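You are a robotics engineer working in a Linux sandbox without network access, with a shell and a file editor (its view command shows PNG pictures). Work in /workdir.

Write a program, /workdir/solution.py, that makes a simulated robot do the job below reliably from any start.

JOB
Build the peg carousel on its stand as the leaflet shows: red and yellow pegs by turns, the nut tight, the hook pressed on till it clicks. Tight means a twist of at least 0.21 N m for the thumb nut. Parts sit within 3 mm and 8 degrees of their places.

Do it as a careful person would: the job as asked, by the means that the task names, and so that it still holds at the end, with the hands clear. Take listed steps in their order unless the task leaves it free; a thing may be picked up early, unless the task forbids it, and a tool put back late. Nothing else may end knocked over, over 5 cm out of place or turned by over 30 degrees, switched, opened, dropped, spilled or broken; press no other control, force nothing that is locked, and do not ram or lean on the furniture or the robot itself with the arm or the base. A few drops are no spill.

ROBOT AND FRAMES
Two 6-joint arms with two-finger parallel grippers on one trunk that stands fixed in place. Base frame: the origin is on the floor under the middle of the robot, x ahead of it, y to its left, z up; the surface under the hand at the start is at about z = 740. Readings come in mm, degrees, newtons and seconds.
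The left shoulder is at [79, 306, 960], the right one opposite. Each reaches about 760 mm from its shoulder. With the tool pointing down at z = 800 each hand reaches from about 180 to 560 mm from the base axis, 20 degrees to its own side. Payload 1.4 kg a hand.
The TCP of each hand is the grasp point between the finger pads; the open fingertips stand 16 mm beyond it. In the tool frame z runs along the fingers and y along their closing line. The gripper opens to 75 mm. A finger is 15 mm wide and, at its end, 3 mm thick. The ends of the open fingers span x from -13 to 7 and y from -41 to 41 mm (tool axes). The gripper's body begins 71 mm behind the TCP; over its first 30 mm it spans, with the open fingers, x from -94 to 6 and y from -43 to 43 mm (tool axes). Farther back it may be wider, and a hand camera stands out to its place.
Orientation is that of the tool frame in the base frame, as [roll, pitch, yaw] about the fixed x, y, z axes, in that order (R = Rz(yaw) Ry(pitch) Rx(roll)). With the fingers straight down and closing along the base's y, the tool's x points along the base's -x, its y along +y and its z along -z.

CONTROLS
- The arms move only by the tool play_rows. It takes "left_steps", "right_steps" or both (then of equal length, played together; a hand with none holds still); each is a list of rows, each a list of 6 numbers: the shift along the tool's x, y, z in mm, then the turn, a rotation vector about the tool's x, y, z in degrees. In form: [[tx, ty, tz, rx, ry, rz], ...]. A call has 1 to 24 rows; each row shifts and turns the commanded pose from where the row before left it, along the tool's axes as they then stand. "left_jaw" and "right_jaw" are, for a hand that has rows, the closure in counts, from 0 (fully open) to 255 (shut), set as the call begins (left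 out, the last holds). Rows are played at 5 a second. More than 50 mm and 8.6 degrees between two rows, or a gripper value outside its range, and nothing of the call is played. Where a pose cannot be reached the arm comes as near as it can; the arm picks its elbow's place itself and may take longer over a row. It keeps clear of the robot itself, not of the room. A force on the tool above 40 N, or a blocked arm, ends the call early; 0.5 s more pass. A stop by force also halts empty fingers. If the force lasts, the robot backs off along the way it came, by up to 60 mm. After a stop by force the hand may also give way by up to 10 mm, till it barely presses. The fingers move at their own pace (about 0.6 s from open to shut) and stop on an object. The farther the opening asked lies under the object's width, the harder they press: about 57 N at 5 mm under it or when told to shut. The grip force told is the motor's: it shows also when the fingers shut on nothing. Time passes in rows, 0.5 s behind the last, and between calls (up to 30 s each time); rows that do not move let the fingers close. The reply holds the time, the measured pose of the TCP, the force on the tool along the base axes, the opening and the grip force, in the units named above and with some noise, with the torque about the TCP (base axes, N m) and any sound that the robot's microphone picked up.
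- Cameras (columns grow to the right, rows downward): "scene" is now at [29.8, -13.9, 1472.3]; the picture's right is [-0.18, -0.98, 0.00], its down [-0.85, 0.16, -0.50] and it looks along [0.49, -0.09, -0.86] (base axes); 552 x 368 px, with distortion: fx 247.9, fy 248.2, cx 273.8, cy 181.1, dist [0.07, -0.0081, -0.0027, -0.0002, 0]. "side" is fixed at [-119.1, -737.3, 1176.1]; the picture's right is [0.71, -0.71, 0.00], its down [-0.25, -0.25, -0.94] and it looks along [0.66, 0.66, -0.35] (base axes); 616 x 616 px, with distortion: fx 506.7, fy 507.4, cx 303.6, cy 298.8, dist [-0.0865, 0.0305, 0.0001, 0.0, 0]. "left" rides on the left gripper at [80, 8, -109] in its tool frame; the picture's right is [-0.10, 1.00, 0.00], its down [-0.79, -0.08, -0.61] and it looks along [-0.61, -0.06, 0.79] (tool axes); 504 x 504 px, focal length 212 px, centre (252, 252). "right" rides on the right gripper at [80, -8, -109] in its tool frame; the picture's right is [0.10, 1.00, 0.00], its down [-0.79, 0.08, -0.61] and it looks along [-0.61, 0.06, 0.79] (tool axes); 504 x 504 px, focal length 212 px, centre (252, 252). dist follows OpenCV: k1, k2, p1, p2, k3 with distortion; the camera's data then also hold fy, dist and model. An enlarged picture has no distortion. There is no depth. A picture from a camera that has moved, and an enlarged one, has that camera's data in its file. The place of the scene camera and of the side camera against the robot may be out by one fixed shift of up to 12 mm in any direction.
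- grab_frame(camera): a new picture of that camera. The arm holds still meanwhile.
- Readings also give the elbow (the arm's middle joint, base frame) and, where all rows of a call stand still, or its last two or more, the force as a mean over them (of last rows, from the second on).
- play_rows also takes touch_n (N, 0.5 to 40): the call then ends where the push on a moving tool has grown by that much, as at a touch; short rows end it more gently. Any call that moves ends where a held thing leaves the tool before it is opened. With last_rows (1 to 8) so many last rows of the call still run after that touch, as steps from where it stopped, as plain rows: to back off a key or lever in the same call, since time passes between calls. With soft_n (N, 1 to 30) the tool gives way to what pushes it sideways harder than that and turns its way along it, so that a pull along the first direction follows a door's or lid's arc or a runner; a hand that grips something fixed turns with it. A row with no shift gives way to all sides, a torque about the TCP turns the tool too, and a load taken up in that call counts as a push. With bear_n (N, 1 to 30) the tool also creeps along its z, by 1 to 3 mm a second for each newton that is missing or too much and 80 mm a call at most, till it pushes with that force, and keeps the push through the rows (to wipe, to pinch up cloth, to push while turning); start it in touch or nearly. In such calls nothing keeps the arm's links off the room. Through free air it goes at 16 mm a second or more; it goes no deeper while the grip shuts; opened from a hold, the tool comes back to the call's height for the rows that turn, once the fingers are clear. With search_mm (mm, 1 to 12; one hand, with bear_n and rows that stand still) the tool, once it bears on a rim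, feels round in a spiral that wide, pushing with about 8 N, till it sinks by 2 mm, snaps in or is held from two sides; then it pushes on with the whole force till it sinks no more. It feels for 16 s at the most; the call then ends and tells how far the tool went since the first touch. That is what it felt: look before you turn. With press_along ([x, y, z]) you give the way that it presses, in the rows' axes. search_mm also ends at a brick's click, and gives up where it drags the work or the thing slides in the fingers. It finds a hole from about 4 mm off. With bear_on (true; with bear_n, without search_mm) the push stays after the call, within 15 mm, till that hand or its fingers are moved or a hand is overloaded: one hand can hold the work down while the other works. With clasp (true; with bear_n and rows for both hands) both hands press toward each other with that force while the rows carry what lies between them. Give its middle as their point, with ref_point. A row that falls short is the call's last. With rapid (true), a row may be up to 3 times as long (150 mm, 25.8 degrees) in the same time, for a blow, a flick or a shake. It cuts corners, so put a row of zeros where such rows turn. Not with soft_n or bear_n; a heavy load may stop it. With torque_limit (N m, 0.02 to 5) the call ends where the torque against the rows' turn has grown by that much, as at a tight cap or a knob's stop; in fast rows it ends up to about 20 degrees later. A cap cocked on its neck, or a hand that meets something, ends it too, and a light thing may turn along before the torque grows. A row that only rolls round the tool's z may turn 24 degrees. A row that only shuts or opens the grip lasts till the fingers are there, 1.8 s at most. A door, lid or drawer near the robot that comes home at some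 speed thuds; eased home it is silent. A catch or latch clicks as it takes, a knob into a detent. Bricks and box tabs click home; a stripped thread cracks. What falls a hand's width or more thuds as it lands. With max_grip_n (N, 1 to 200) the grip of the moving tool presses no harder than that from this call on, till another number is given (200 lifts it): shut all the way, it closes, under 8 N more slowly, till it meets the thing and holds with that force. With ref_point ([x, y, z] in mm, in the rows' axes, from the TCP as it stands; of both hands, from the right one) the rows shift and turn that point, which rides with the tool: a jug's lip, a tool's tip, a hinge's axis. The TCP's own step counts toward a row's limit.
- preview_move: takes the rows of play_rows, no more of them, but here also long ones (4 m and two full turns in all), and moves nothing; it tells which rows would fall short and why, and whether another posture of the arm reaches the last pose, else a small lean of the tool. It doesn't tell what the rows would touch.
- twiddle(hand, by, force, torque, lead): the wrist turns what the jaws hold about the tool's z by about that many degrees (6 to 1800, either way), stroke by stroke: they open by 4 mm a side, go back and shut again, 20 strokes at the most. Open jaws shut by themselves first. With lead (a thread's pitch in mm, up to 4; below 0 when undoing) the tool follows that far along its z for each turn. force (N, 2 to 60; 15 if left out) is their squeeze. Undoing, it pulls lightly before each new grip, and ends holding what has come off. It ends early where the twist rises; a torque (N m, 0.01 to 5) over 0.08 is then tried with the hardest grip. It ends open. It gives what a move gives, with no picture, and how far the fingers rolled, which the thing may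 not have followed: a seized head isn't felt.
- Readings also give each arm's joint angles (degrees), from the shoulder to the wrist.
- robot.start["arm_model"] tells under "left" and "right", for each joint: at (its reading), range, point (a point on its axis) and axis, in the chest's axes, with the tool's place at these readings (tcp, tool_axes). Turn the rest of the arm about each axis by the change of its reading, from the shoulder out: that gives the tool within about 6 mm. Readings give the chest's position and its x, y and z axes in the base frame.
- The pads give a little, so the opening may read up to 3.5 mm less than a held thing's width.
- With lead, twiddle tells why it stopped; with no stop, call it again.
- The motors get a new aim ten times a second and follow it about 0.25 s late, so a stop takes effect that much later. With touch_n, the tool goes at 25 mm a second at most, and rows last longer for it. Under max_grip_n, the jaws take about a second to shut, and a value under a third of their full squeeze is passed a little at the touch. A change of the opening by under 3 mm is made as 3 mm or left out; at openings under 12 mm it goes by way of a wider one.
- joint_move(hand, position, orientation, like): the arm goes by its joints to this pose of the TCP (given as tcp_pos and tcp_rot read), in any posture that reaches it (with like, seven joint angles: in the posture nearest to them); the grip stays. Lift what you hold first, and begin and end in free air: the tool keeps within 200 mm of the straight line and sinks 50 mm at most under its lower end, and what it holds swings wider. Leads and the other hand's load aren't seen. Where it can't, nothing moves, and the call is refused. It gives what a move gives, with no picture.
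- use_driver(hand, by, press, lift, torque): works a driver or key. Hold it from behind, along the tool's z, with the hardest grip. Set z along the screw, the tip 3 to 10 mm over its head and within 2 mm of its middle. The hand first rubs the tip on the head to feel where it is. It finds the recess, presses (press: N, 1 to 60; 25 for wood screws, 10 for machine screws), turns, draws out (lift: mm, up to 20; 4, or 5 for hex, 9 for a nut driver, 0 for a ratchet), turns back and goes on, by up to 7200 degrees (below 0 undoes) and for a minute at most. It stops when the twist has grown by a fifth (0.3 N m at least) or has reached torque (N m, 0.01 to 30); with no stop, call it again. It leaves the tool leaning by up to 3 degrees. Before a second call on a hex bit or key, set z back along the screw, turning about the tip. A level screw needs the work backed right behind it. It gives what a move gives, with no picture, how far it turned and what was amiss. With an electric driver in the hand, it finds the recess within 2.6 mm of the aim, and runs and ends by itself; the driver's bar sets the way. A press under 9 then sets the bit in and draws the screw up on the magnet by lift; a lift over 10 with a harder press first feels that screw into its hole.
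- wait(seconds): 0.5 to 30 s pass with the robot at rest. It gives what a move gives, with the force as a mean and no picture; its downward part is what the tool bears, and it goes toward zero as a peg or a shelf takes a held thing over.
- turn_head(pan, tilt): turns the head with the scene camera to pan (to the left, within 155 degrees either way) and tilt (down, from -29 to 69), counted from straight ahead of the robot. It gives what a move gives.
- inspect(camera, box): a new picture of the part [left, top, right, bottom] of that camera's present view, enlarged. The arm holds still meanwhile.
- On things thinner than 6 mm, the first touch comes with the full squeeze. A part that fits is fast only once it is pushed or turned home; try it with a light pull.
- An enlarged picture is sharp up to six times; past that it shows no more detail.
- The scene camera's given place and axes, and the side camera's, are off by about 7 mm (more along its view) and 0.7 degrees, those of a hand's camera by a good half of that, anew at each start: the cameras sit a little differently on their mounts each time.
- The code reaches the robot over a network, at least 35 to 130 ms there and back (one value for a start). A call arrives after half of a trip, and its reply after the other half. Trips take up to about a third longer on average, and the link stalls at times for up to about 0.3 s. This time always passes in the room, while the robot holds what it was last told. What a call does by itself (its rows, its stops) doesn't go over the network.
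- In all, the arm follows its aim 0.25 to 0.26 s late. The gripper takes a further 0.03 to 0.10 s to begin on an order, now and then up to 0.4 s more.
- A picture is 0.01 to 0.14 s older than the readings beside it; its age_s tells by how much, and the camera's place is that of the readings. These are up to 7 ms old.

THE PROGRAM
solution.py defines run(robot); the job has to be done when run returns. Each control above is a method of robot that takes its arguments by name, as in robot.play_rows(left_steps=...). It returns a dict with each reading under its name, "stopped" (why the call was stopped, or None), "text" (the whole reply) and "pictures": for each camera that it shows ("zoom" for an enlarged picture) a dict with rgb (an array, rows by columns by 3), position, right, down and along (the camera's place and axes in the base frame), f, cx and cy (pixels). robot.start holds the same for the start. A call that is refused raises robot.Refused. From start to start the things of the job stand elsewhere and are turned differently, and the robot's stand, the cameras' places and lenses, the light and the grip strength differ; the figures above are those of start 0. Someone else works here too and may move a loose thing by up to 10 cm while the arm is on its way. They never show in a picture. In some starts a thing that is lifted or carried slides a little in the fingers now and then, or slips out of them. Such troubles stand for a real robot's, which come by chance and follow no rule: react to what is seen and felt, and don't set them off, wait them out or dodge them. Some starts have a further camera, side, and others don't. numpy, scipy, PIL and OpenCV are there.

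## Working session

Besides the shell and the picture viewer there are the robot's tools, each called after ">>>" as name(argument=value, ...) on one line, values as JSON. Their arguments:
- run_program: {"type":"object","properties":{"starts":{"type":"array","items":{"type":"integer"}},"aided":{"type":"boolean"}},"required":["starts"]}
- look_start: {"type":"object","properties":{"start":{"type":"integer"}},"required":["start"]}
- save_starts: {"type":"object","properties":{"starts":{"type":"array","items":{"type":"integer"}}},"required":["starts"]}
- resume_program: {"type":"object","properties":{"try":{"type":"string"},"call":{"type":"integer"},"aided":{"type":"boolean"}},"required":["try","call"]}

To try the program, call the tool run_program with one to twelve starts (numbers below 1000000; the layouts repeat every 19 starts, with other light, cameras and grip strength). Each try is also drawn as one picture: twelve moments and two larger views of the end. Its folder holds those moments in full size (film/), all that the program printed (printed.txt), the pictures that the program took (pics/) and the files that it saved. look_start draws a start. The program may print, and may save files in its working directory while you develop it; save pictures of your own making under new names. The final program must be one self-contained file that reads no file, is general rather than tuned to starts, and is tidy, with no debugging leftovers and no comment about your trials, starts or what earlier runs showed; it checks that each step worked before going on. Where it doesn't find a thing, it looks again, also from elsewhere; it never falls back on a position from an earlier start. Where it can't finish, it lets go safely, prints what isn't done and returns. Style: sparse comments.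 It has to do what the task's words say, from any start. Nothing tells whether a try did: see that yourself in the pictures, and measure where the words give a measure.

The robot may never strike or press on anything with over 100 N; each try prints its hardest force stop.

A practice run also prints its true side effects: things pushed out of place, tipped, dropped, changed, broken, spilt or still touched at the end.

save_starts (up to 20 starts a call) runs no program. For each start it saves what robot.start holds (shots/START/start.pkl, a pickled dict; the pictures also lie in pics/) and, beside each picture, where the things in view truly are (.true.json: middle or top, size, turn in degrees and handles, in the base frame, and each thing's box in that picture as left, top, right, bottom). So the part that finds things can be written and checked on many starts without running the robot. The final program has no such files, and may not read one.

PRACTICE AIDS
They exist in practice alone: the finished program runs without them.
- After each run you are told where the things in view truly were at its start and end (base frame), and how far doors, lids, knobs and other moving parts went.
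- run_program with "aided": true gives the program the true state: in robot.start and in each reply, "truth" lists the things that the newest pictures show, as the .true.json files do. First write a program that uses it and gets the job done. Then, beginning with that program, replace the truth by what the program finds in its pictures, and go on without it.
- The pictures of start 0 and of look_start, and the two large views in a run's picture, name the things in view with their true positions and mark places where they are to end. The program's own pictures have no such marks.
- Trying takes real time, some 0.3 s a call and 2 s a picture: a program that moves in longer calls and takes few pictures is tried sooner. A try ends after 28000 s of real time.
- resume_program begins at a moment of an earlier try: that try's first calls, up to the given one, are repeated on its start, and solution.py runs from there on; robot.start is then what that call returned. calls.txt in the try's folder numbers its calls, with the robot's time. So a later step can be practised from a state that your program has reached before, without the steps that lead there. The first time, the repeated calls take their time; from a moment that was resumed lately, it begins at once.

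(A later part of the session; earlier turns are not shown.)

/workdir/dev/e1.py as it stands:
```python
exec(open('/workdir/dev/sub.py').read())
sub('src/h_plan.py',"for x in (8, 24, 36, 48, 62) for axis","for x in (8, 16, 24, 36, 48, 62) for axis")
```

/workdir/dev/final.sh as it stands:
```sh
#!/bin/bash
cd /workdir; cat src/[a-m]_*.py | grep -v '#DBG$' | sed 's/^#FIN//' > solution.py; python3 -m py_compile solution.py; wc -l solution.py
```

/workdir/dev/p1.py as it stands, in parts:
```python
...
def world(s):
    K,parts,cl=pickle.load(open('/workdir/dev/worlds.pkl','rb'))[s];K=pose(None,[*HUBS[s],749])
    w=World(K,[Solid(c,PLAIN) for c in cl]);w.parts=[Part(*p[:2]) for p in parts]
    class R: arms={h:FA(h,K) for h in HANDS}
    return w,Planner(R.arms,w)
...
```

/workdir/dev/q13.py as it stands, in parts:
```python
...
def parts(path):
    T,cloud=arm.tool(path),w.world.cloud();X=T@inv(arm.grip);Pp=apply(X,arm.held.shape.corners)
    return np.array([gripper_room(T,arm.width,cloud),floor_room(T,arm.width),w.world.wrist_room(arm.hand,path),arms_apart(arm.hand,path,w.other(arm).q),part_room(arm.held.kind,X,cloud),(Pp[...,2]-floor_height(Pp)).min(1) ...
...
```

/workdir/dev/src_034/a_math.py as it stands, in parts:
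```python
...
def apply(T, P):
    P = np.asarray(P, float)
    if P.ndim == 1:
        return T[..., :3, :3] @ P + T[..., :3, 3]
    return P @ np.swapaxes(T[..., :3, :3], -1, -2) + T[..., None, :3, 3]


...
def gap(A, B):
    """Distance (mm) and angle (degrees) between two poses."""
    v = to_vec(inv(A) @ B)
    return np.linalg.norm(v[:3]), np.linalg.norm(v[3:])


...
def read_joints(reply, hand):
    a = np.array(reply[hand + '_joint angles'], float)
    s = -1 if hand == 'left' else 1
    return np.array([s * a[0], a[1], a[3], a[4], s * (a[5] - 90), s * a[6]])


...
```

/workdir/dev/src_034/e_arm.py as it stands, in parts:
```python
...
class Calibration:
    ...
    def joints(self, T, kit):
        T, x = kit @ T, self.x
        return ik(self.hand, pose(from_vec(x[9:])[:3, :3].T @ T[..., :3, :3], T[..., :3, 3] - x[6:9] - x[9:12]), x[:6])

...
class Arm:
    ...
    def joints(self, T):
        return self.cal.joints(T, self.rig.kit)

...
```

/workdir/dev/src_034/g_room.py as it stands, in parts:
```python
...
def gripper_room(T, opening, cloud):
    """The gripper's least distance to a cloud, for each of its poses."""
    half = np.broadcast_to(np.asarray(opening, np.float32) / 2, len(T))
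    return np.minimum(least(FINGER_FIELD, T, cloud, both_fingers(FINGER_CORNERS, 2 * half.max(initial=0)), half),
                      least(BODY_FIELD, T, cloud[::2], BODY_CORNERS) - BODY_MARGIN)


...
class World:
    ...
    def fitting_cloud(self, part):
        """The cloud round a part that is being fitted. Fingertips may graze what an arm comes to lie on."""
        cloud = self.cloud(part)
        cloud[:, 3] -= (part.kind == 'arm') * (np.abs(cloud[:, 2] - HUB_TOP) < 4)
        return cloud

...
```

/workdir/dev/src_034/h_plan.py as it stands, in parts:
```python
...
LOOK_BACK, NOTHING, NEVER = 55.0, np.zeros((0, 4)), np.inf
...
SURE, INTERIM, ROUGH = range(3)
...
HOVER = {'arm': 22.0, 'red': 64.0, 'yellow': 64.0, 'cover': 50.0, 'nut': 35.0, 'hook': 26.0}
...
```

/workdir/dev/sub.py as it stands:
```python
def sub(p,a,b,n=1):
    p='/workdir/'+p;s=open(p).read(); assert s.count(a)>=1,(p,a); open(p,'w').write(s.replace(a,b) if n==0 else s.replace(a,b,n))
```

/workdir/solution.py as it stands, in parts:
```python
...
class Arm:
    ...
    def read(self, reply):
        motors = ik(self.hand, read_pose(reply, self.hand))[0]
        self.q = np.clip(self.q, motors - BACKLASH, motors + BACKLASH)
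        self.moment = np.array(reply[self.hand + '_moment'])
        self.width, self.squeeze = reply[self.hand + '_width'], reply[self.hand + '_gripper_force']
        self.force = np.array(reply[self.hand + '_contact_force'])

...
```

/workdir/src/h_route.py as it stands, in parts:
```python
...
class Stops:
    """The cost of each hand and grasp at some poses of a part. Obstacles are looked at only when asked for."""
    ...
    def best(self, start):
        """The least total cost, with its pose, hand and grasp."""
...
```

```bash
cd /workdir; grep -E " plan | sits|TROUBLE|shows|held back|examine|Error" runs/036_start77/out.txt | cut -c1-170; grep survey runs/036_start77/out.txt | grep -o "('arm[^)]*)"
```

```text
342 576s shows ('arm', 30) 1.0 px [  0.81   0.13 166.  ] 
342 576s shows ('arm', 270) 1.5 px [  0.93   0.16 178.  ] 
342 576s shows ('arm', 330) 0.9 px [  0.89   0.08 153.  ] 
342 576s shows None 1.2 px [  0.92   0.09 179.  ] 
342 576s plan arm [-2. 79. 62.]  left fit 0.9 cpu 2.3 
348 608s examine arm mean 0.47 sup 0.72 1 [ 1.44 -0.01 -1.3  -0.41 -2.99 -0.29]  [v003]
359 625s plan arm held  left fit 0.4 cpu 0.0 
379 652s sits ('arm', 90) 0.72 [ 0.24 -0.12 -0.54 -0.48  0.71 -0.31]  [v014] [v015]
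379 652s plan arm [ -4. 364.   7.]  left pass 3.1 cpu 1.2 
386 674s examine arm mean 0.91 sup 0.92 0 [-2.4   1.05 -0.82 -1.41 -0.04  0.21]  [v017]
399 688s plan arm held  left pass 2.0 cpu 0.4 
403 694s TROUBLE the left hand stopped short: stopped in row 11 (left hand): the held thing left the tool; the commanded pose is now the measured one  
414 700s shows ('arm', 30) 0.7 px [  0.79   0.13 167.  ] 
414 700s shows ('arm', 270) 1.2 px [  0.93   0.16 178.  ] 
414 700s shows ('arm', 330) 0.9 px [  0.89   0.07 153.  ] 
414 700s shows ('arm', 90) 0.4 px [  0.95   0.14 179.  ] 
414 700s plan arm [-61. 311.  17.]  left pass 2.7 cpu 1.7 
420 727s examine arm mean 0.60 sup 0.74 0 [-3.03 -0.55 -0.3  -1.07 -0.21 -0.36]  [v022]
432 745s plan arm held  left pass 2.0 cpu 0.5 
455 782s plan arm held  right fit 0.1 cpu 0.0 
476 810s sits ('arm', 210) 0.81 [ 0.05 -0.16 -0.5  -0.25 -0.6  -0.02]  [v039] [v040]
    raise TimeoutError
TimeoutError
('arm', [-2.0, 79.0, 62.0], 0)
('arm', [-4.0, 364.0, 7.0], 0)
('arm', [126.0, 264.0, 10.0], 1)
('arm', [-61.0, 311.0, 17.0], 1)
('arm', [126.0, 264.0, 10.0], 1)
```

```bash
cd /workdir; cp -r src dev/src_037; dev/final.sh; grep -nE "note\(|DBG|FIN|pickle|traceback|open\(|time\.|import " solution.py; python3 -m pyflakes solution.py 2>&1 | head; python3 - <<'E'
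import ast,re,collections
src=open('/workdir/solution.py').read()
t=ast.parse(src)
names=collections.Counter()
for n in ast.walk(t):
    if isinstance(n,ast.Name) and isinstance(n.ctx,ast.Load): names[n.id]+=1
    if isinstance(n,ast.Attribute) and isinstance(n.ctx,ast.Load): names[n.attr]+=1
# unused top-level / methods / attrs
for n in ast.walk(t):
    if isinstance(n,(ast.FunctionDef,ast.ClassDef)) and not names[n.name] and not n.name.startswith('__'): print('unused def',n.name,n.lineno)
    if isinstance(n,ast.Attribute) and isinstance(n.ctx,ast.Store) and not names[n.attr]: print('unused attr',n.attr,n.lineno)
    if isinstance(n,(ast.Import,ast.ImportFrom)):
        for a in n.names:
            if not names[a.asname or a.name]: print('unused import',a.name)
for n in t.body:
    if isinstance(n,ast.Assign):
        for x in ast.walk(n):
            if isinstance(x,ast.Name) and isinstance(x.ctx,ast.Store) and not names[x.id]: print('unused global',x.id,x.lineno)
import builtins
glob={x.id for n in t.body for x in ast.walk(n) if isinstance(x,ast.Name) and isinstance(x.ctx,ast.Store) and not isinstance(n,(ast.FunctionDef,ast.ClassDef))}|{n.name for n in t.body if isinstance(n,(ast.FunctionDef,ast.ClassDef))}|{(a.asname or a.name).split('.')[0] for n in t.body if isinstance(n,(ast.Import,ast.ImportFrom)) for a in n.names}
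tops=[f for n in t.body for f in ([n] if isinstance(n,ast.FunctionDef) else n.body if isinstance(n,ast.ClassDef) else []) if isinstance(f,ast.FunctionDef)]
for f in tops:
    st={x.id for x in ast.walk(f) if isinstance(x,ast.Name) and isinstance(x.ctx,ast.Store)}|{x.name for x in ast.walk(f) if isinstance(x,ast.ExceptHandler) and x.name}
    args={a.arg for x in ast.walk(f) if isinstance(x,ast.arguments) for a in x.args+x.kwonlyargs+[v for v in (x.vararg,x.kwarg) if v]}
    fs={x.name for x in ast.walk(f) if isinstance(x,ast.FunctionDef)}
    ld={x.id for x in ast.walk(f) if isinstance(x,ast.Name) and isinstance(x.ctx,ast.Load)}
    for v in st-ld-{'_'}: print('unused local',f.name,v)
    for v in args-ld-{'_','self'}: print('unused arg',f.name,v)
    for v in ld-st-args-fs-glob-set(dir(builtins)): print('UNDEFINED',f.name,v)
print(max(len(l) for l in src.splitlines()), sum(len(l)>140 for l in src.splitlines()))
E
grep -n "#" solution.py | cut -c1-170
```

```text
3162 solution.py
1:import contextlib
2:import copy
3:import itertools
5:import cv2
6:import numpy as np
7:from scipy.linalg import block_diag
8:from scipy.ndimage import minimum_filter
9:from scipy.optimize import least_squares
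10:from scipy.spatial import ConvexHull
11:from scipy.spatial.transform import Rotation
385:FINGERS = {side: make_finger(side) for side in (-1, 1)}
393:    return [(PALM, T)] + [(FINGERS[s], T @ pose(None, [0, s * width / 2, 0])) for s in (-1, 1)]
1276:FINGER_FIELD, BODY_FIELD = Field(FINGERS[1].solids, 1.0), Field(PALM.solids + CAMERA.solids, 3.0, 30.0)
1281:FINGER_SKIN, BODY_SKIN = skin(FINGERS[1].solids, 4.0), skin(PALM.solids + CAMERA.solids, 10.0)
1282:FINGER_CORNERS, BODY_CORNERS = FINGERS[1].corners, np.r_[PALM.corners, CAMERA.corners]
1312:    return np.minimum(least(FINGER_FIELD, T, cloud, both_fingers(FINGER_CORNERS, 2 * half.max(initial=0)), half),
1322:    P = np.concatenate([apply(T, both_fingers(FINGER_CORNERS, np.broadcast_to(opening, len(T)))),
1336:    return np.r_[marked(apply(T, both_fingers(FINGER_SKIN, opening)), 1.0), marked(apply(T, BODY_SKIN), 5.0)]
python3.13: No module named pyflakes
unused import least_squares
unused def read_joints 169
unused def run 3154
unused global NOTHING 1387
unused local blobs count
151 5
22:# ---------------------------------------------------------------- rigid motions
104:# ---------------------------------------------------------------- arm kinematics
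105:# Joints: base turn, shoulder, elbow, wrist pitch, wrist swing (0 = straight), roll.
180:# ---------------------------------------------------------------- shapes made of convex pieces
307:# ---------------------------------------------------------------- the kit (mm)
308:# Kit frame: on the mat's top under the stud, x toward the leaflet, z up.
374:# ---------------------------------------------------------------- the gripper (tool frame)
396:# ---------------------------------------------------------------- pictures and edge fitting
696:# ---------------------------------------------------------------- one arm: calibration and motion
700:STIFFNESS = np.array([1.4, 1.4, 1.4, 0.175, 0.175, 0.175])  # N m to a degree
713:        # The readings are best in the middle of the work space, so the shift goes with the zeros.
898:# ---------------------------------------------------------------- finding things in pictures
924:# A peg may also hang askew on the rack, by a corner of its head.
1237:# ---------------------------------------------------------------- room to move
1385:# ---------------------------------------------------------------- grasps and places
1389:# A sure grasp will do to fit a part, an interim one only to move it, and in a rough one the part turns as the fingers close.
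1501:# A peg may slide the last bit into its eye by itself.
1515:# ---------------------------------------------------------------- plans
1831:# ---------------------------------------------------------------- sliding a part that can't be grasped
1882:    # Fingers that reach over a part meet it with their flanks, before their tips would.
1937:# ---------------------------------------------------------------- looking and moving
1942:# A hand that watches looks past its fingertips.
2049:        # A part that lies up on the carousel is easily taken for one on the mat behind it.
2056:            # What the head doesn't see may be hidden, and is taken to be there till a hand has looked.
2188:    # ---- hand cameras
2305:    # ---- free motion
2434:# ---------------------------------------------------------------- taking parts up and putting them down
2593:            # Too wide a grip on a hanging peg has the rack in it as well.
2641:        # From above, an arm that lies on its back looks much like one that doesn't.
2719:        # Between fixed things the fingers keep to their planned line.
2736:        # The joints' friction can pass for a touch, so a stroke that ends early gets a second go.
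2746:# ---------------------------------------------------------------- fitting parts
2748:# The point of a part that goes in first, how far it goes in, and how well it has to be aimed.
2752:# A part feels for its hole on a line through it: how far out, how high over the rim, and the push outward and up.
2756:# How high over its place a part stays till it is screwed or pressed home.
2956:# ---------------------------------------------------------------- the job
```

```bash
cd /workdir; sed -n 1,60p solution.py; cat src/c_model.py
```

```text
import contextlib
import copy
import itertools

import cv2
import numpy as np
from scipy.linalg import block_diag
from scipy.ndimage import minimum_filter
from scipy.optimize import least_squares
from scipy.spatial import ConvexHull
from scipy.spatial.transform import Rotation

HANDS = ('left', 'right')
OTHER = {'left': 'right', 'right': 'left'}
EX, EY, EZ = np.eye(3)


class Trouble(Exception):
    """A step didn't work out."""


# ---------------------------------------------------------------- rigid motions

def rot(axis, deg):
    """Rotation matrix (or a stack of them) about a unit axis."""
    a = np.radians(deg)[..., None, None]
    S = np.cross(np.eye(3), axis)
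    return np.eye(3) + np.sin(a) * S + (1 - np.cos(a)) * (S @ S)


def pose(R=None, p=(0, 0, 0)):
    R = np.eye(3) if R is None else np.asarray(R)
    p = np.asarray(p, float)
    T = np.zeros(np.broadcast_shapes(R.shape[:-2], p.shape[:-1]) + (4, 4))
    T[..., :3, :3], T[..., :3, 3], T[..., 3, 3] = R, p, 1
    return T


def inv(T):
    R = np.swapaxes(T[..., :3, :3], -1, -2)
    return pose(R, -(R @ T[..., :3, 3:])[..., 0])


def apply(T, P):
    P = np.asarray(P, float)
    if P.ndim == 1:
        return T[..., :3, :3] @ P + T[..., :3, 3]
    return P @ np.swapaxes(T[..., :3, :3], -1, -2) + T[..., None, :3, 3]


def shifted(T, d):
    T = T.copy()
    T[..., :3, 3] += d
    return T


def turned(T, R, about):
    """T turned by R about a point, both given in the outer frame."""
    about = np.asarray(about, float)
    return pose(R, about - R @ about) @ T


# ---------------------------------------------------------------- the kit (mm)
# Kit frame: on the mat's top under the stud, x toward the leaflet, z up.

TABLE_Z, MAT_X, MAT_Y = -9.0, (-185.9, 141.8), (-387.5, 387.5)
HUB_TOP, STUD_TOP, SOCKET_RADIUS = 61.5, 111.5, 29.0
RACK_X, RACK_Y, RACK_TOP = (-55.0, -125.0), (-355.0, -185.0), 55.7
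SPOKES = [30 + 60 * k for k in range(6)]
HEX = 1 / np.cos(np.pi / 6)


def make_stand():
    wood = [lathe([(49.5 * HEX, 36), (49.5 * HEX, 45.5)], 6), lathe([(25, 0), (25, 36)]),
            lathe([(3.55, 0), (3.55, 7.1)], 12, at=(20, -200))]
    for a in SPOKES:
        wood += [lathe([(7, 0), (7, 61)], 20, at=(rot(EZ, a) @ EX * 92)[:2]),
                 block((44.4, 49.5), (-17, 17), (45.5, 53.5)) @ rot(EZ, a).T]
    wood += [block((-154.5, 115), (y - 4, y + 4), (0, 12.9)) for y in (240.1, 295.1)]
    for x in RACK_X:
        wood += [block((x + s * 6.7, x + s * 11), RACK_Y, (47.3, RACK_TOP)) for s in (-1, 1)]
        wood += [block((x - 10.6, x + 10.6), (y, y + s * 8), (0, 47.3)) for y, s in zip(RACK_Y, (1, -1))]
    return Shape([Solid(p, WOOD) for p in wood], [(rectangle(MAT_X, MAT_Y, 0), MAT)], step=2, halo=0)


def make_hub():
    sockets = [(rectangle((20.8, 37.2), (-4.2, 4.2), HUB_TOP) @ rot(EZ, a).T, PLAIN) for a in SPOKES]
    stud = lathe([(4.9, HUB_TOP), (4.9, STUD_TOP - 1.3), (3.9, STUD_TOP)])
    return Shape([Solid(lathe([(43 * HEX, 45.5), (43 * HEX, HUB_TOP)], 6), TEAL), Solid(stud, WHITE, crease=60)],
                 sockets, step=1, halo=0)


def make_arm():
    """x runs from the tab's middle to the eye, z = 0 is the bar's underside."""
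    tab = np.r_[block((-7.7, 7.7), (-3.9, 3.9), (-9.6, 0)), rectangle((-6.9, 6.9), (-3.1, 3.1), -10.4)]
    return Shape([Solid(rounded_block((-10, 82.6), (-6, 6), (0, 11.6), 0.8), WHITE, crease=50),
                  Solid(tab, WHITE, crease=50), Solid(block((104.8, 109), (-6, 6), (0, 8)), WHITE),
                  *(Solid(block((80, 109), (s * 6, s * 10.8), (0, 8)), WHITE) for s in (-1, 1))], step=1)


def make_peg(colour):
    """z = 0 is the head's underside; the legs are wide along x."""
    legs = np.concatenate([rectangle((-a, a), (-b, b), z) for a, b, z in
                           ((8.5, 5, 0), (8.5, 5, -20), (7.5, 5, -40.5), (3.6, 3.6, -50.2))])
    return Shape([Solid(rounded_block((-8.5, 8.5), (-10.5, 10.5), (0, 14), 1.7), colour, crease=50),
                  Solid(legs, colour)], step=1)


def make_cover():
    return Shape([Solid(lathe([(46, 0), (46, 3.2)], 48), TEAL), Solid(lathe([(15, 3.2), (15, 15.3)], 32), TEAL)],
                 [(circle(5.4, 15.3), PLAIN)], step=1)


def make_nut():
    return Shape([Solid(lathe([(14.5, 0), (14.5, 10.7)], 48), BLACK)], [(circle(6.14, 10.7), PLAIN)], step=0.7)


def make_hook():
    a = np.radians(np.linspace(-50, 200, 11))
    path = np.r_[[[0, 22.5], [0, 29.3]], np.c_[19.8 * np.cos(a), 55.1 + 19.8 * np.sin(a)]]
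    return Shape([Solid(lathe([(10, 0), (10, 17.5), (5, 22.5)]), TEAL)] + wire(path, 3.65, TEAL),
                 [(circle(5.4, 0)[::-1], PLAIN)], step=1)


STAND, HUB = make_stand(), make_hub()
SHAPES = {'arm': make_arm(), 'red': make_peg(RED), 'yellow': make_peg(YELLOW), 'cover': make_cover(),
          'nut': make_nut(), 'hook': make_hook()}


# ---------------------------------------------------------------- the gripper (tool frame)

def make_finger(side):
    """One finger with its pad at y = 0."""
    rows = [(TIP, 7, -5, 0, 2.8), (-11, 6.7, -28, 0.4, 7.8), (-41, 6.5, -64, 5, 20.5)]
    rings = [rectangle((a, b), (side * c, side * d), z) for z, a, b, c, d in rows]
    rings.append(block((6.5, -94), (side * 5, side * 25), (-49, -62)))
    return Shape([Solid(np.r_[a, b], DARK, drawn=n < 2) for n, (a, b) in enumerate(zip(rings, rings[1:]))], halo=1.5)


TIP = 15.6
FINGERS = {side: make_finger(side) for side in (-1, 1)}
PALM = Shape([Solid(block((-90, 7), (-43, 43), (-86, -59)), DARK),
              Solid(lathe([(32, -215), (32, -86)], 12, at=(-44, 0)), DARK)], halo=1.5)
CAMERA = Shape([Solid(block((-13, 13), (-21, 21), (-28, 0)) @ rot(EY, -37.6).T + [80, 0, -109], DARK),
                Solid(np.r_[block((-20, -10), (-14, 14), (-135, -105)), block((85, 95), (-14, 14), (-140, -118))], DARK)], halo=3)


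def gripper_bodies(T, width):
    return [(PALM, T)] + [(FINGERS[s], T @ pose(None, [0, s * width / 2, 0])) for s in (-1, 1)]
```

```bash
cd /workdir; grep -n "least_squares" src/*.py; grep -ln "read_joints\|NOTHING" dev/*.py | head; grep -n -A6 "def read_joints" src/a_math.py; grep -n "NOTHING" src/*.py; grep -n -A8 "^def blobs" src/*.py; awk 'length>140{print FILENAME":"FNR": "$0}' src/*.py | grep -v "#DBG"
```

```text
src/a_math.py:10:from scipy.optimize import least_squares
dev/exp1.py
dev/exp5.py
dev/t1.py
170:def read_joints(reply, hand):
171-    a = np.array(reply[hand + '_joint angles'], float)
172-    s = -1 if hand == 'left' else 1
173-    return np.array([s * a[0], a[1], a[3], a[4], s * (a[5] - 90), s * a[6]])
174-
175-
176-def joints_told(hand, q):
src/h_plan.py:5:LOOK_BACK, NOTHING, NEVER = 55.0, np.zeros((0, 4)), np.inf
src/f_find.py:45:def blobs(mask, least):
src/f_find.py-46-    count, labels, stats, _ = cv2.connectedComponentsWithStats(mask.astype(np.uint8))
src/f_find.py-47-    return [(labels == n, stats[n]) for n in np.argsort(-stats[:, 4]) if n and stats[n, 4] >= least]
src/f_find.py-48-
src/f_find.py-49-
src/f_find.py-50-def disc(radius):
src/f_find.py-51-    return cv2.getStructuringElement(cv2.MORPH_ELLIPSE, (2 * int(radius) + 1,) * 2)
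src/f_find.py-52-
src/f_find.py-53-
src/h_route.py:222:         self.end = Stops(self.planner, self.grasps, goals, HOVER[part.kind] - drops, self.planner.world.fitting_cloud(part), self.grasps.grade == SURE)
src/h_route.py:256:                 cost = start[h, g] + there[h, g] + self.hop + crowding[s] + min(self.end.best(there + grasps.cost)[0], detour[s] + there.min())
src/h_route.py:409:     awkward = np.abs(np.linalg.norm(apply(np.array([part.T] + ends), part.shape.centre)[:, None, :2] - shoulders[:, :2], axis=2).min(1) - 450)
src/i_see.py:349:         for y, distance, tilt, roll in ((40, 230, 5, 0), (130, 190, 25, 60), (130, 190, 10, -60), (0, 170, 30, 0), (200, 200, 0, 0), (0, 260, 15, 0)):
src/k_fasten.py:98:                 if gripper_room(low, arm.width, self.world.fitting_cloud(part))[0] < 0 or arm.joints(low)[1] < 0 or gap(planned, target)[1] > 25:
```

```bash
cd /workdir; python3 - <<'E'
exec(open('/workdir/dev/sub.py').read())
sub('src/a_math.py','from scipy.optimize import least_squares\n','')
sub('src/a_math.py','import contextlib\n','''"""Builds the peg carousel: six arms, the cover, the thumb nut, the hook, then red and yellow pegs by turns.

The head finds the stand and the parts. The hands' cameras, fitted to the stand's edges, tell where the hands truly are.
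"""
import contextlib
''')
sub('src/a_math.py','''def read_joints(reply, hand):
    a = np.array(reply[hand + '_joint angles'], float)
    s = -1 if hand == 'left' else 1
    return np.array([s * a[0], a[1], a[3], a[4], s * (a[5] - 90), s * a[6]])


''','')
sub('src/h_plan.py','LOOK_BACK, NOTHING, NEVER = 55.0, np.zeros((0, 4)), np.inf','LOOK_BACK, NEVER = 55.0, np.inf')
sub('src/f_find.py','    count, labels, stats, _ = cv2.connectedComponentsWithStats','    _, labels, stats, _ = cv2.connectedComponentsWithStats')
sub('src/h_route.py','''        self.end = Stops(self.planner, self.grasps, goals, HOVER[part.kind] - drops, self.planner.world.fitting_cloud(part), self.grasps.grade == SURE)
''','''        self.end = Stops(self.planner, self.grasps, goals, HOVER[part.kind] - drops, self.planner.world.fitting_cloud(part),
                         self.grasps.grade == SURE)
''')
sub('src/h_route.py','''                cost = start[h, g] + there[h, g] + self.hop + crowding[s] + min(self.end.best(there + grasps.cost)[0], detour[s] + there.min())
''','''                cost = start[h, g] + there[h, g] + self.hop + crowding[s]
                cost += min(self.end.best(there + grasps.cost)[0], detour[s] + there.min())
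''')
sub('src/h_route.py','''    awkward = np.abs(np.linalg.norm(apply(np.array([part.T] + ends), part.shape.centre)[:, None, :2] - shoulders[:, :2], axis=2).min(1) - 450)
''','''    centres = apply(np.array([part.T] + ends), part.shape.centre)
    awkward = np.abs(np.linalg.norm(centres[:, None, :2] - shoulders[:, :2], axis=2).min(1) - 450)
''')
sub('src/i_see.py','''(130, 190, 10, -60), (0, 170, 30, 0), (200''','''(130, 190, 10, -60),
                                        (0, 170, 30, 0), (200''')
sub('src/k_fasten.py','''                if gripper_room(low, arm.width, self.world.fitting_cloud(part))[0] < 0 or arm.joints(low)[1] < 0 or gap(planned, target)[1] > 25:
''','''                cramped = gripper_room(low, arm.width, self.world.fitting_cloud(part))[0] < 0
                if cramped or arm.joints(low)[1] < 0 or gap(planned, target)[1] > 25:
''')
E
dev/final.sh; cat src/g_room.py src/h_plan.py | grep -v "#DBG"
```

```text
3164 solution.py


# ---------------------------------------------------------------- room to move

class Field:
    """The distance to some convex pieces, kept on a grid."""

    def __init__(self, solids, step, reach=22.0):
        self.step = step
        self.low = np.min([s.low for s in solids], 0) - reach - step
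        self.size = ((np.max([s.high for s in solids], 0) + reach + step - self.low) / step).astype(int) + 2
        self.grid = np.full(self.size, reach, np.float32)
        for s in solids:
            a, b = self.cell(s.low - reach), self.cell(s.high + reach) + 1
            P = np.moveaxis(np.mgrid[a[0]:b[0], a[1]:b[1], a[2]:b[2]], 0, -1) * step + self.low
            part = self.grid[a[0]:b[0], a[1]:b[1], a[2]:b[2]]
            np.minimum(part, [s.depth(layer) for layer in P], out=part)
        self.grid[self.grid >= reach] = 99

    def cell(self, P):
        return np.clip((P - self.low.astype(np.float32)) / np.float32(self.step) + 0.5, 0, self.size - 1.0).astype(np.int32)

    def at(self, P):
        i = self.cell(P)
        return self.grid[i[..., 0], i[..., 1], i[..., 2]]


def skin(solids, spacing):
    """Points spread over the edges and faces of convex pieces."""
    edges, faces = [], []
    for s in solids:
        for i, j, *_ in s.edges:
            edges.append(np.linspace(s.points[i], s.points[j], int(np.linalg.norm(s.points[i] - s.points[j]) / spacing * 2) + 2))
        P = np.stack(np.meshgrid(*(np.arange(a + spacing / 2, b, 1.5 * spacing) for a, b in zip(s.low, s.high))), -1).reshape(-1, 3)
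        out = P @ s.planes[:, :3].T + s.planes[:, 3]
        near = np.flatnonzero((out.max(1) < 0) & (out.max(1) > -1.5 * spacing))
        faces.append(P[near] - out[near].max(1)[:, None] * s.planes[out[near].argmax(1), :3])
    P = np.concatenate([s.points for s in solids] + edges + faces)
    return P[np.unique(np.floor(P / spacing), axis=0, return_index=True)[1]]


FINGER_FIELD, BODY_FIELD = Field(FINGERS[1].solids, 1.0), Field(PALM.solids + CAMERA.solids, 3.0, 30.0)
SIGHT = Solid(np.r_[block((12, 18), (-5, 5), (-30, -22)), block((72, 78), (-5, 5), (-150, -105))], PLAIN)
SIGHT_FIELD = Field([SIGHT], 3.0, 6.0)
FIELDS = {kind: Field(shape.solids, 1.0, 16.0) for kind, shape in SHAPES.items()}
SKINS = {shape: skin(shape.solids, 3.5 if shape in (STAND, HUB) else 2.5) for shape in (STAND, HUB, *SHAPES.values())}
FINGER_SKIN, BODY_SKIN = skin(FINGERS[1].solids, 4.0), skin(PALM.solids + CAMERA.solids, 10.0)
FINGER_CORNERS, BODY_CORNERS = FINGERS[1].corners, np.r_[PALM.corners, CAMERA.corners]
PLATFORM, MAST = block((-100, 155), (-440, 440), (700, 895)), Solid(block((-100, 45), (-90, 90), (895, 1400)), PLAIN)
BODY_MARGIN = 5.0


def both_fingers(P, opening):
    P = P + np.multiply.outer(np.asarray(opening, float) / 2, EY)[..., None, :]
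    return np.concatenate([P, P * [1, -1, 1]], -2)


def least(field, T, cloud, corners, fold=None):
    """For each pose of a field, its least distance to a cloud of points (x, y, z, margin)."""
    if not len(T):
        return np.zeros(0)
    span = apply(T, corners).reshape(-1, 3)
    cloud = cloud[((cloud[:, :3] > span.min(0) - 25) & (cloud[:, :3] < span.max(0) + 25)).all(1)].astype(np.float32)
    room, back = np.full(len(T), 99.0), inv(T).astype(np.float32)
    if len(cloud):
        chunk = max(1, 200000 // len(cloud))
        for n in range(0, len(T), chunk):
            P = cloud[:, :3] @ np.swapaxes(back[n:n + chunk, :3, :3], 1, 2) + back[n:n + chunk, None, :3, 3]
            if fold is not None:
                P[..., 1] = np.abs(P[..., 1]) - fold[n:n + chunk, None]
            room[n:n + chunk] = (field.at(P) - cloud[:, 3]).min(1)
    return room


def gripper_room(T, opening, cloud):
    """The gripper's least distance to a cloud, for each of its poses."""
    half = np.broadcast_to(np.asarray(opening, np.float32) / 2, len(T))
    return np.minimum(least(FINGER_FIELD, T, cloud, both_fingers(FINGER_CORNERS, 2 * half.max(initial=0)), half),
                      least(BODY_FIELD, T, cloud[::2], BODY_CORNERS) - BODY_MARGIN)


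def part_room(kind, T, cloud):
    return least(FIELDS[kind], T, cloud, block(*zip(SHAPES[kind].low, SHAPES[kind].high)))


def floor_room(T, opening):
    """The gripper's height over the mat or the table."""
    P = np.concatenate([apply(T, both_fingers(FINGER_CORNERS, np.broadcast_to(opening, len(T)))),
                        apply(T, BODY_CORNERS) - BODY_MARGIN * EZ], 1)
    return (P[..., 2] - floor_height(P)).min(1)


def marked(P, margin=0.0):
    return np.c_[P, np.full(len(P), margin)]


def cloud_of(bodies, margin=0.0):
    return marked(np.concatenate([apply(T, SKINS[shape]) for shape, T in bodies]), margin)


def gripper_cloud(T, opening):
    return np.r_[marked(apply(T, both_fingers(FINGER_SKIN, opening)), 1.0), marked(apply(T, BODY_SKIN), 5.0)]


class World:
    """What is known of the things on the table, in the kit frame. slack is how much less room than usual will do."""

    def __init__(self, kit, clutter):
        self.parts, self.hub, self.slack = [], STILL.copy(), 0
        self.standing = [apply(kit, solid.points) for solid in clutter] + [PLATFORM]
        self.move_kit(kit)

    def move_kit(self, kit):
        """Take the kit to have this pose in the base frame."""
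        self.kit, self.clutter = kit, [Solid(apply(inv(kit), points), PLAIN) for points in self.standing]
        rim = np.concatenate([np.linspace(a, b, 120) for a, b in zip(*(np.roll(rectangle(MAT_X, MAT_Y, 0), n, 0) for n in (0, 1)))])
        self.fixed = np.r_[cloud_of([(STAND, STILL)]), marked(rim, -1.0), marked(skin(self.clutter, 12.0), 8.0)]

    def bodies(self, *without):
        return [(STAND, STILL), (HUB, self.hub)] + [p.body for p in self.parts if p not in without and p.T is not None]

    def loose(self):
        return [p for p in self.parts if not p.place and p.T is not None]

    def built(self):
        return self.bodies(*self.loose())

    def cloud(self, *without):
        loose = [cloud_of([p.body], 0.0 if p.place else 1.5) for p in self.parts if p not in without and p.T is not None]
        return np.concatenate([self.fixed, cloud_of([(HUB, self.hub)])] + loose) - [0, 0, 0, self.slack]

    def fitting_cloud(self, part):
        """The cloud round a part that is being fitted. Fingertips may graze what an arm comes to lie on."""
        cloud = self.cloud(part)
        cloud[:, 3] -= (part.kind == 'arm') * (np.abs(cloud[:, 2] - HUB_TOP) < 4)
        return cloud

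    def move_hub(self, T):
        for p in self.parts:
            if p.place:
                p.T = T @ inv(self.hub) @ p.T
        self.hub = T

    def wrist_room(self, hand, q):
        """The room that the wrist's motors and the forearm have from large things."""
        P = link_points(hand, q)[..., :5, :].reshape(-1, 3)
        room = [MAST.depth(P)] + [s.depth(apply(inv(self.kit), P)) for s in self.clutter]
        return np.min(room, 0).reshape(*q.shape[:-1], 5).min(-1) - 45


# ---------------------------------------------------------------- grasps and places

LOOK_BACK, NEVER = 55.0, np.inf
DOWN = np.diag([-1.0, 1, -1])
# A sure grasp will do to fit a part, an interim one only to move it, and in a rough one the part turns as the fingers close.
SURE, INTERIM, ROUGH = range(3)
PAD = np.stack(np.meshgrid(np.linspace(-1, 1, 9), np.linspace(-1, 1, 9)), -1).reshape(-1, 2)


def grip_patches(kind):
    """Where a part can be pinched: middle, closing axis, width, long axis, half sizes, a good pad area, cost, grade."""
    around = rot(EZ, np.arange(0.0, 180, 15)) @ EX
    if kind == 'arm':
        return ([((x, 0, 5.8), axis, width, EX, (18, 5.2), 170, abs(x - 36) / 100, grade)
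                 for x in (8, 16, 24, 36, 48, 62) for axis, width, grade in ((EY, 12, SURE), (EZ, 11.6, INTERIM))]
                + [((94.5, 0, 4), EY, 21.6, EX, (13, 3.6), 110, 0.7, INTERIM), ((0, 0, -5.5), EY, 7.8, EX, (7, 4), 70, 1.0, INTERIM)]
                + [((0, 0, z), EX, 15.4, EY, (3.5, 9.8 + z), 42, 1.2, INTERIM) for z in (-5.5, -7.2)]
                + [((94.5, y, 4), EZ, 8, EX, (13, 2.4), 55, 0.9, INTERIM) for y in (-8.4, 8.4)]
                + [((x, 0, 5.8), rot(EX, a) @ EY, 16.2, EX, (18, 1.5), 40, 1.0, ROUGH)
                   for x in (14, 36, 60) for a in (18, 28, 38, 52, 62, 72, -18, -28, -38, -52, -62, -72)])
    if kind == 'cover':
        return [((0, 0, 9.3), axis, 30, EZ, (6, 3), 55, 0, SURE) for axis in around]
    if kind == 'nut':
        return ([((0, 0, 5.4), axis, 29, EZ, (5.3, 3), 50, 0, SURE) for axis in around]
                + [((0, 0, 5.4), EZ, 10.7, EX, (10, 10), 100, 0.5, INTERIM)])
    if kind == 'hook':
        spokes = rot(EX, np.array([-12.5, 12.5, 37.5, 62.5, 87.5, 112.5, 137.5, 162.5, 187.5])) @ EY
        return ([((0, 0, 9), axis, 20, EZ, (8.5, 3), 70, 0, SURE) for axis in around]
                + [((0, 0, 74), EX, 7.3, EY, (8, 3), 80, 0.3, SURE), ((0, 5, 34), EX, 7.3, EZ, (9, 4), 80, 0.6, SURE)]
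                + [(55.1 * EZ + 19.4 * s, s, 7.6, np.cross(EX, s), (4, 2), 30, 0.9, INTERIM) for s in spokes]
                + [(55.1 * EZ, s, 46, np.cross(EX, s), (4, 2), 30, 0.8, INTERIM) for s in spokes[:2]])
    return [((0, 0, 7), EX, 17, EZ, (6, 9), 100, 0, SURE), ((0, 0, 7), EY, 21, EZ, (6, 7), 100, 0, SURE),
            ((0, 0, -16), EY, 10, EZ, (12, 8), 120, 0.4, INTERIM), ((0, 0, -36), EY, 10, EZ, (10, 6), 100, 0.5, INTERIM),
            ((0, 0, -16), EX, 17, EZ, (12, 5), 100, 0.5, INTERIM), ((0, 0, -32), EX, 16, EZ, (8, 5), 90, 0.7, INTERIM)]


def backed(T, distance):
    return shifted(T, -np.asarray(distance, float)[..., None] * T[..., :3, 2])


def unlike(poses, T):
    """How far each of some tool poses is from another; 1 is clearly another grasp."""
    turn = (3 - np.einsum('nij,ij->n', poses[:, :3, :3], T[:3, :3])) / 0.3
    return np.sqrt(np.maximum(turn, 0) + (np.linalg.norm(poses[:, :3, 3] - T[:3, 3], axis=1) / 18) ** 2)


class Grasps:
    """Tool poses in a part's frame, each with the part's width there, a cost for a poor hold and a grade."""

    def __init__(self, T, width, cost, grade):
        self.T, self.width, self.cost, self.grade = T, width, cost, grade

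    @classmethod
    def of(cls, kind):
        rows = []
        for middle, axis, width, long, half, good, cost, grade in grip_patches(kind):
            patch = middle + (PAD * half) @ [long, np.cross(axis, long)]
            for y in (axis, -axis):
                R = rot(y, np.arange(0, 360, 2.5 if kind == 'cover' else 7.5)) @ np.c_[np.cross(y, long), y, long]
                for depth in (1.5, 4.0, 7.0, 10.5):
                    T = pose(R, middle - R @ [1 - 0.3 * depth, 0, TIP - depth])
                    P = apply(inv(T), patch)
                    inside = np.minimum(np.minimum(TIP - P[..., 2], 7 - P[..., 0]), P[..., 0] + 5 + 0.87 * (TIP - P[..., 2]))
                    share = ramp(inside, -0.5, 1.5).mean(1) * 4 * half[0] * half[1] / good
                    costs = np.where(share > 0.35, cost + 3 * np.maximum(1 - share, 0) ** 2, NEVER)
                    rows.append((T, np.full(len(T), float(width)), costs, np.full(len(T), grade)))
        grasps = cls(*map(np.concatenate, zip(*rows)))
        grasps, own = grasps[np.isfinite(grasps.cost)], marked(SKINS[SHAPES[kind]][::2])
        if kind == 'arm':
            own = np.r_[own, own[own[:, 0] > 79] - [4, 0, 0, 0]]
        for back, extra in ((0, 0), (0, 8), (20, 8), (40, 8)):
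            grasps = grasps[gripper_room(backed(grasps.T, back), grasps.width + extra, own) > extra * 0.3 - 0.8]
        return grasps

    def __getitem__(self, k):
        return Grasps(self.T[k], self.width[k], self.cost[k], self.grade[k])

    def __len__(self):
        return len(self.cost)

    def with_grip(self, T, width, grade):
        """These grasps and, as the last, one as it has turned out."""
        return Grasps(np.r_[self.T, [T]], np.r_[self.width, width], np.r_[self.cost, 9.0], np.r_[self.grade, grade])

    def varied(self, costs, count):
        """Hands and grasps that are cheap and unlike each other."""
        costs = costs.copy()
        for _ in range(count):
            h, g = np.unravel_index(costs.argmin(), costs.shape)
            if not np.isfinite(costs[h, g]):
                return
            yield h, g
            costs[h, unlike(self.T, self.T[g]) < 1] = NEVER


GRASPS = {kind: Grasps.of(kind) for kind in SHAPES if kind != 'yellow'}
GRASPS['yellow'] = GRASPS['red']


def places(kind):
    """The places of a kind of part on the hub: a name and the poses that count as the same."""
    def spun(p, step, phase=0):
        return pose(rot(EZ, np.arange(0.0, 360, step) + phase), p)

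    if kind == 'arm':
        return {('arm', a): spun(rot(EZ, a) @ [SOCKET_RADIUS, 0, HUB_TOP], 360, a) for a in SPOKES}
    if kind in PEGS:
        return {(kind, a): spun(rot(EZ, a) @ [EYE_RADIUS, 0, HUB_TOP + 8], 180, a) for a in SPOKES[kind == 'yellow'::2]}
    return {(kind, 0): spun([0, 0, STACK[kind]], 20)}


PEGS = ('red', 'yellow')
STEPS = (('arm',), ('cover',), ('nut',), ('hook',), PEGS)
EYE_RADIUS, STACK = 122.7, {'cover': 73.1, 'nut': 88.4, 'hook': 101.3}
HOVER = {'arm': 22.0, 'red': 64.0, 'yellow': 64.0, 'cover': 50.0, 'nut': 35.0, 'hook': 26.0}
PLACES = {kind: places(kind) for kind in SHAPES}
# A peg may slide the last bit into its eye by itself.
DROPS = {kind: (0.0, 5.0, 11.0) if kind in PEGS else (0.0,) for kind in SHAPES}


def carousel(kind):
    """The cloud of what may be built by the time a kind of part has its turn."""
    last = next(n for n, step in enumerate(STEPS) if kind in step)
    kinds = [k for step in STEPS[:last + 1] for k in step if k != kind or len(PLACES[k]) > 1]
    return cloud_of([(SHAPES[k], poses[0]) for k in kinds for poses in PLACES[k].values()], 1.0)


CAROUSELS = {kind: carousel(kind) for kind in SHAPES}
```

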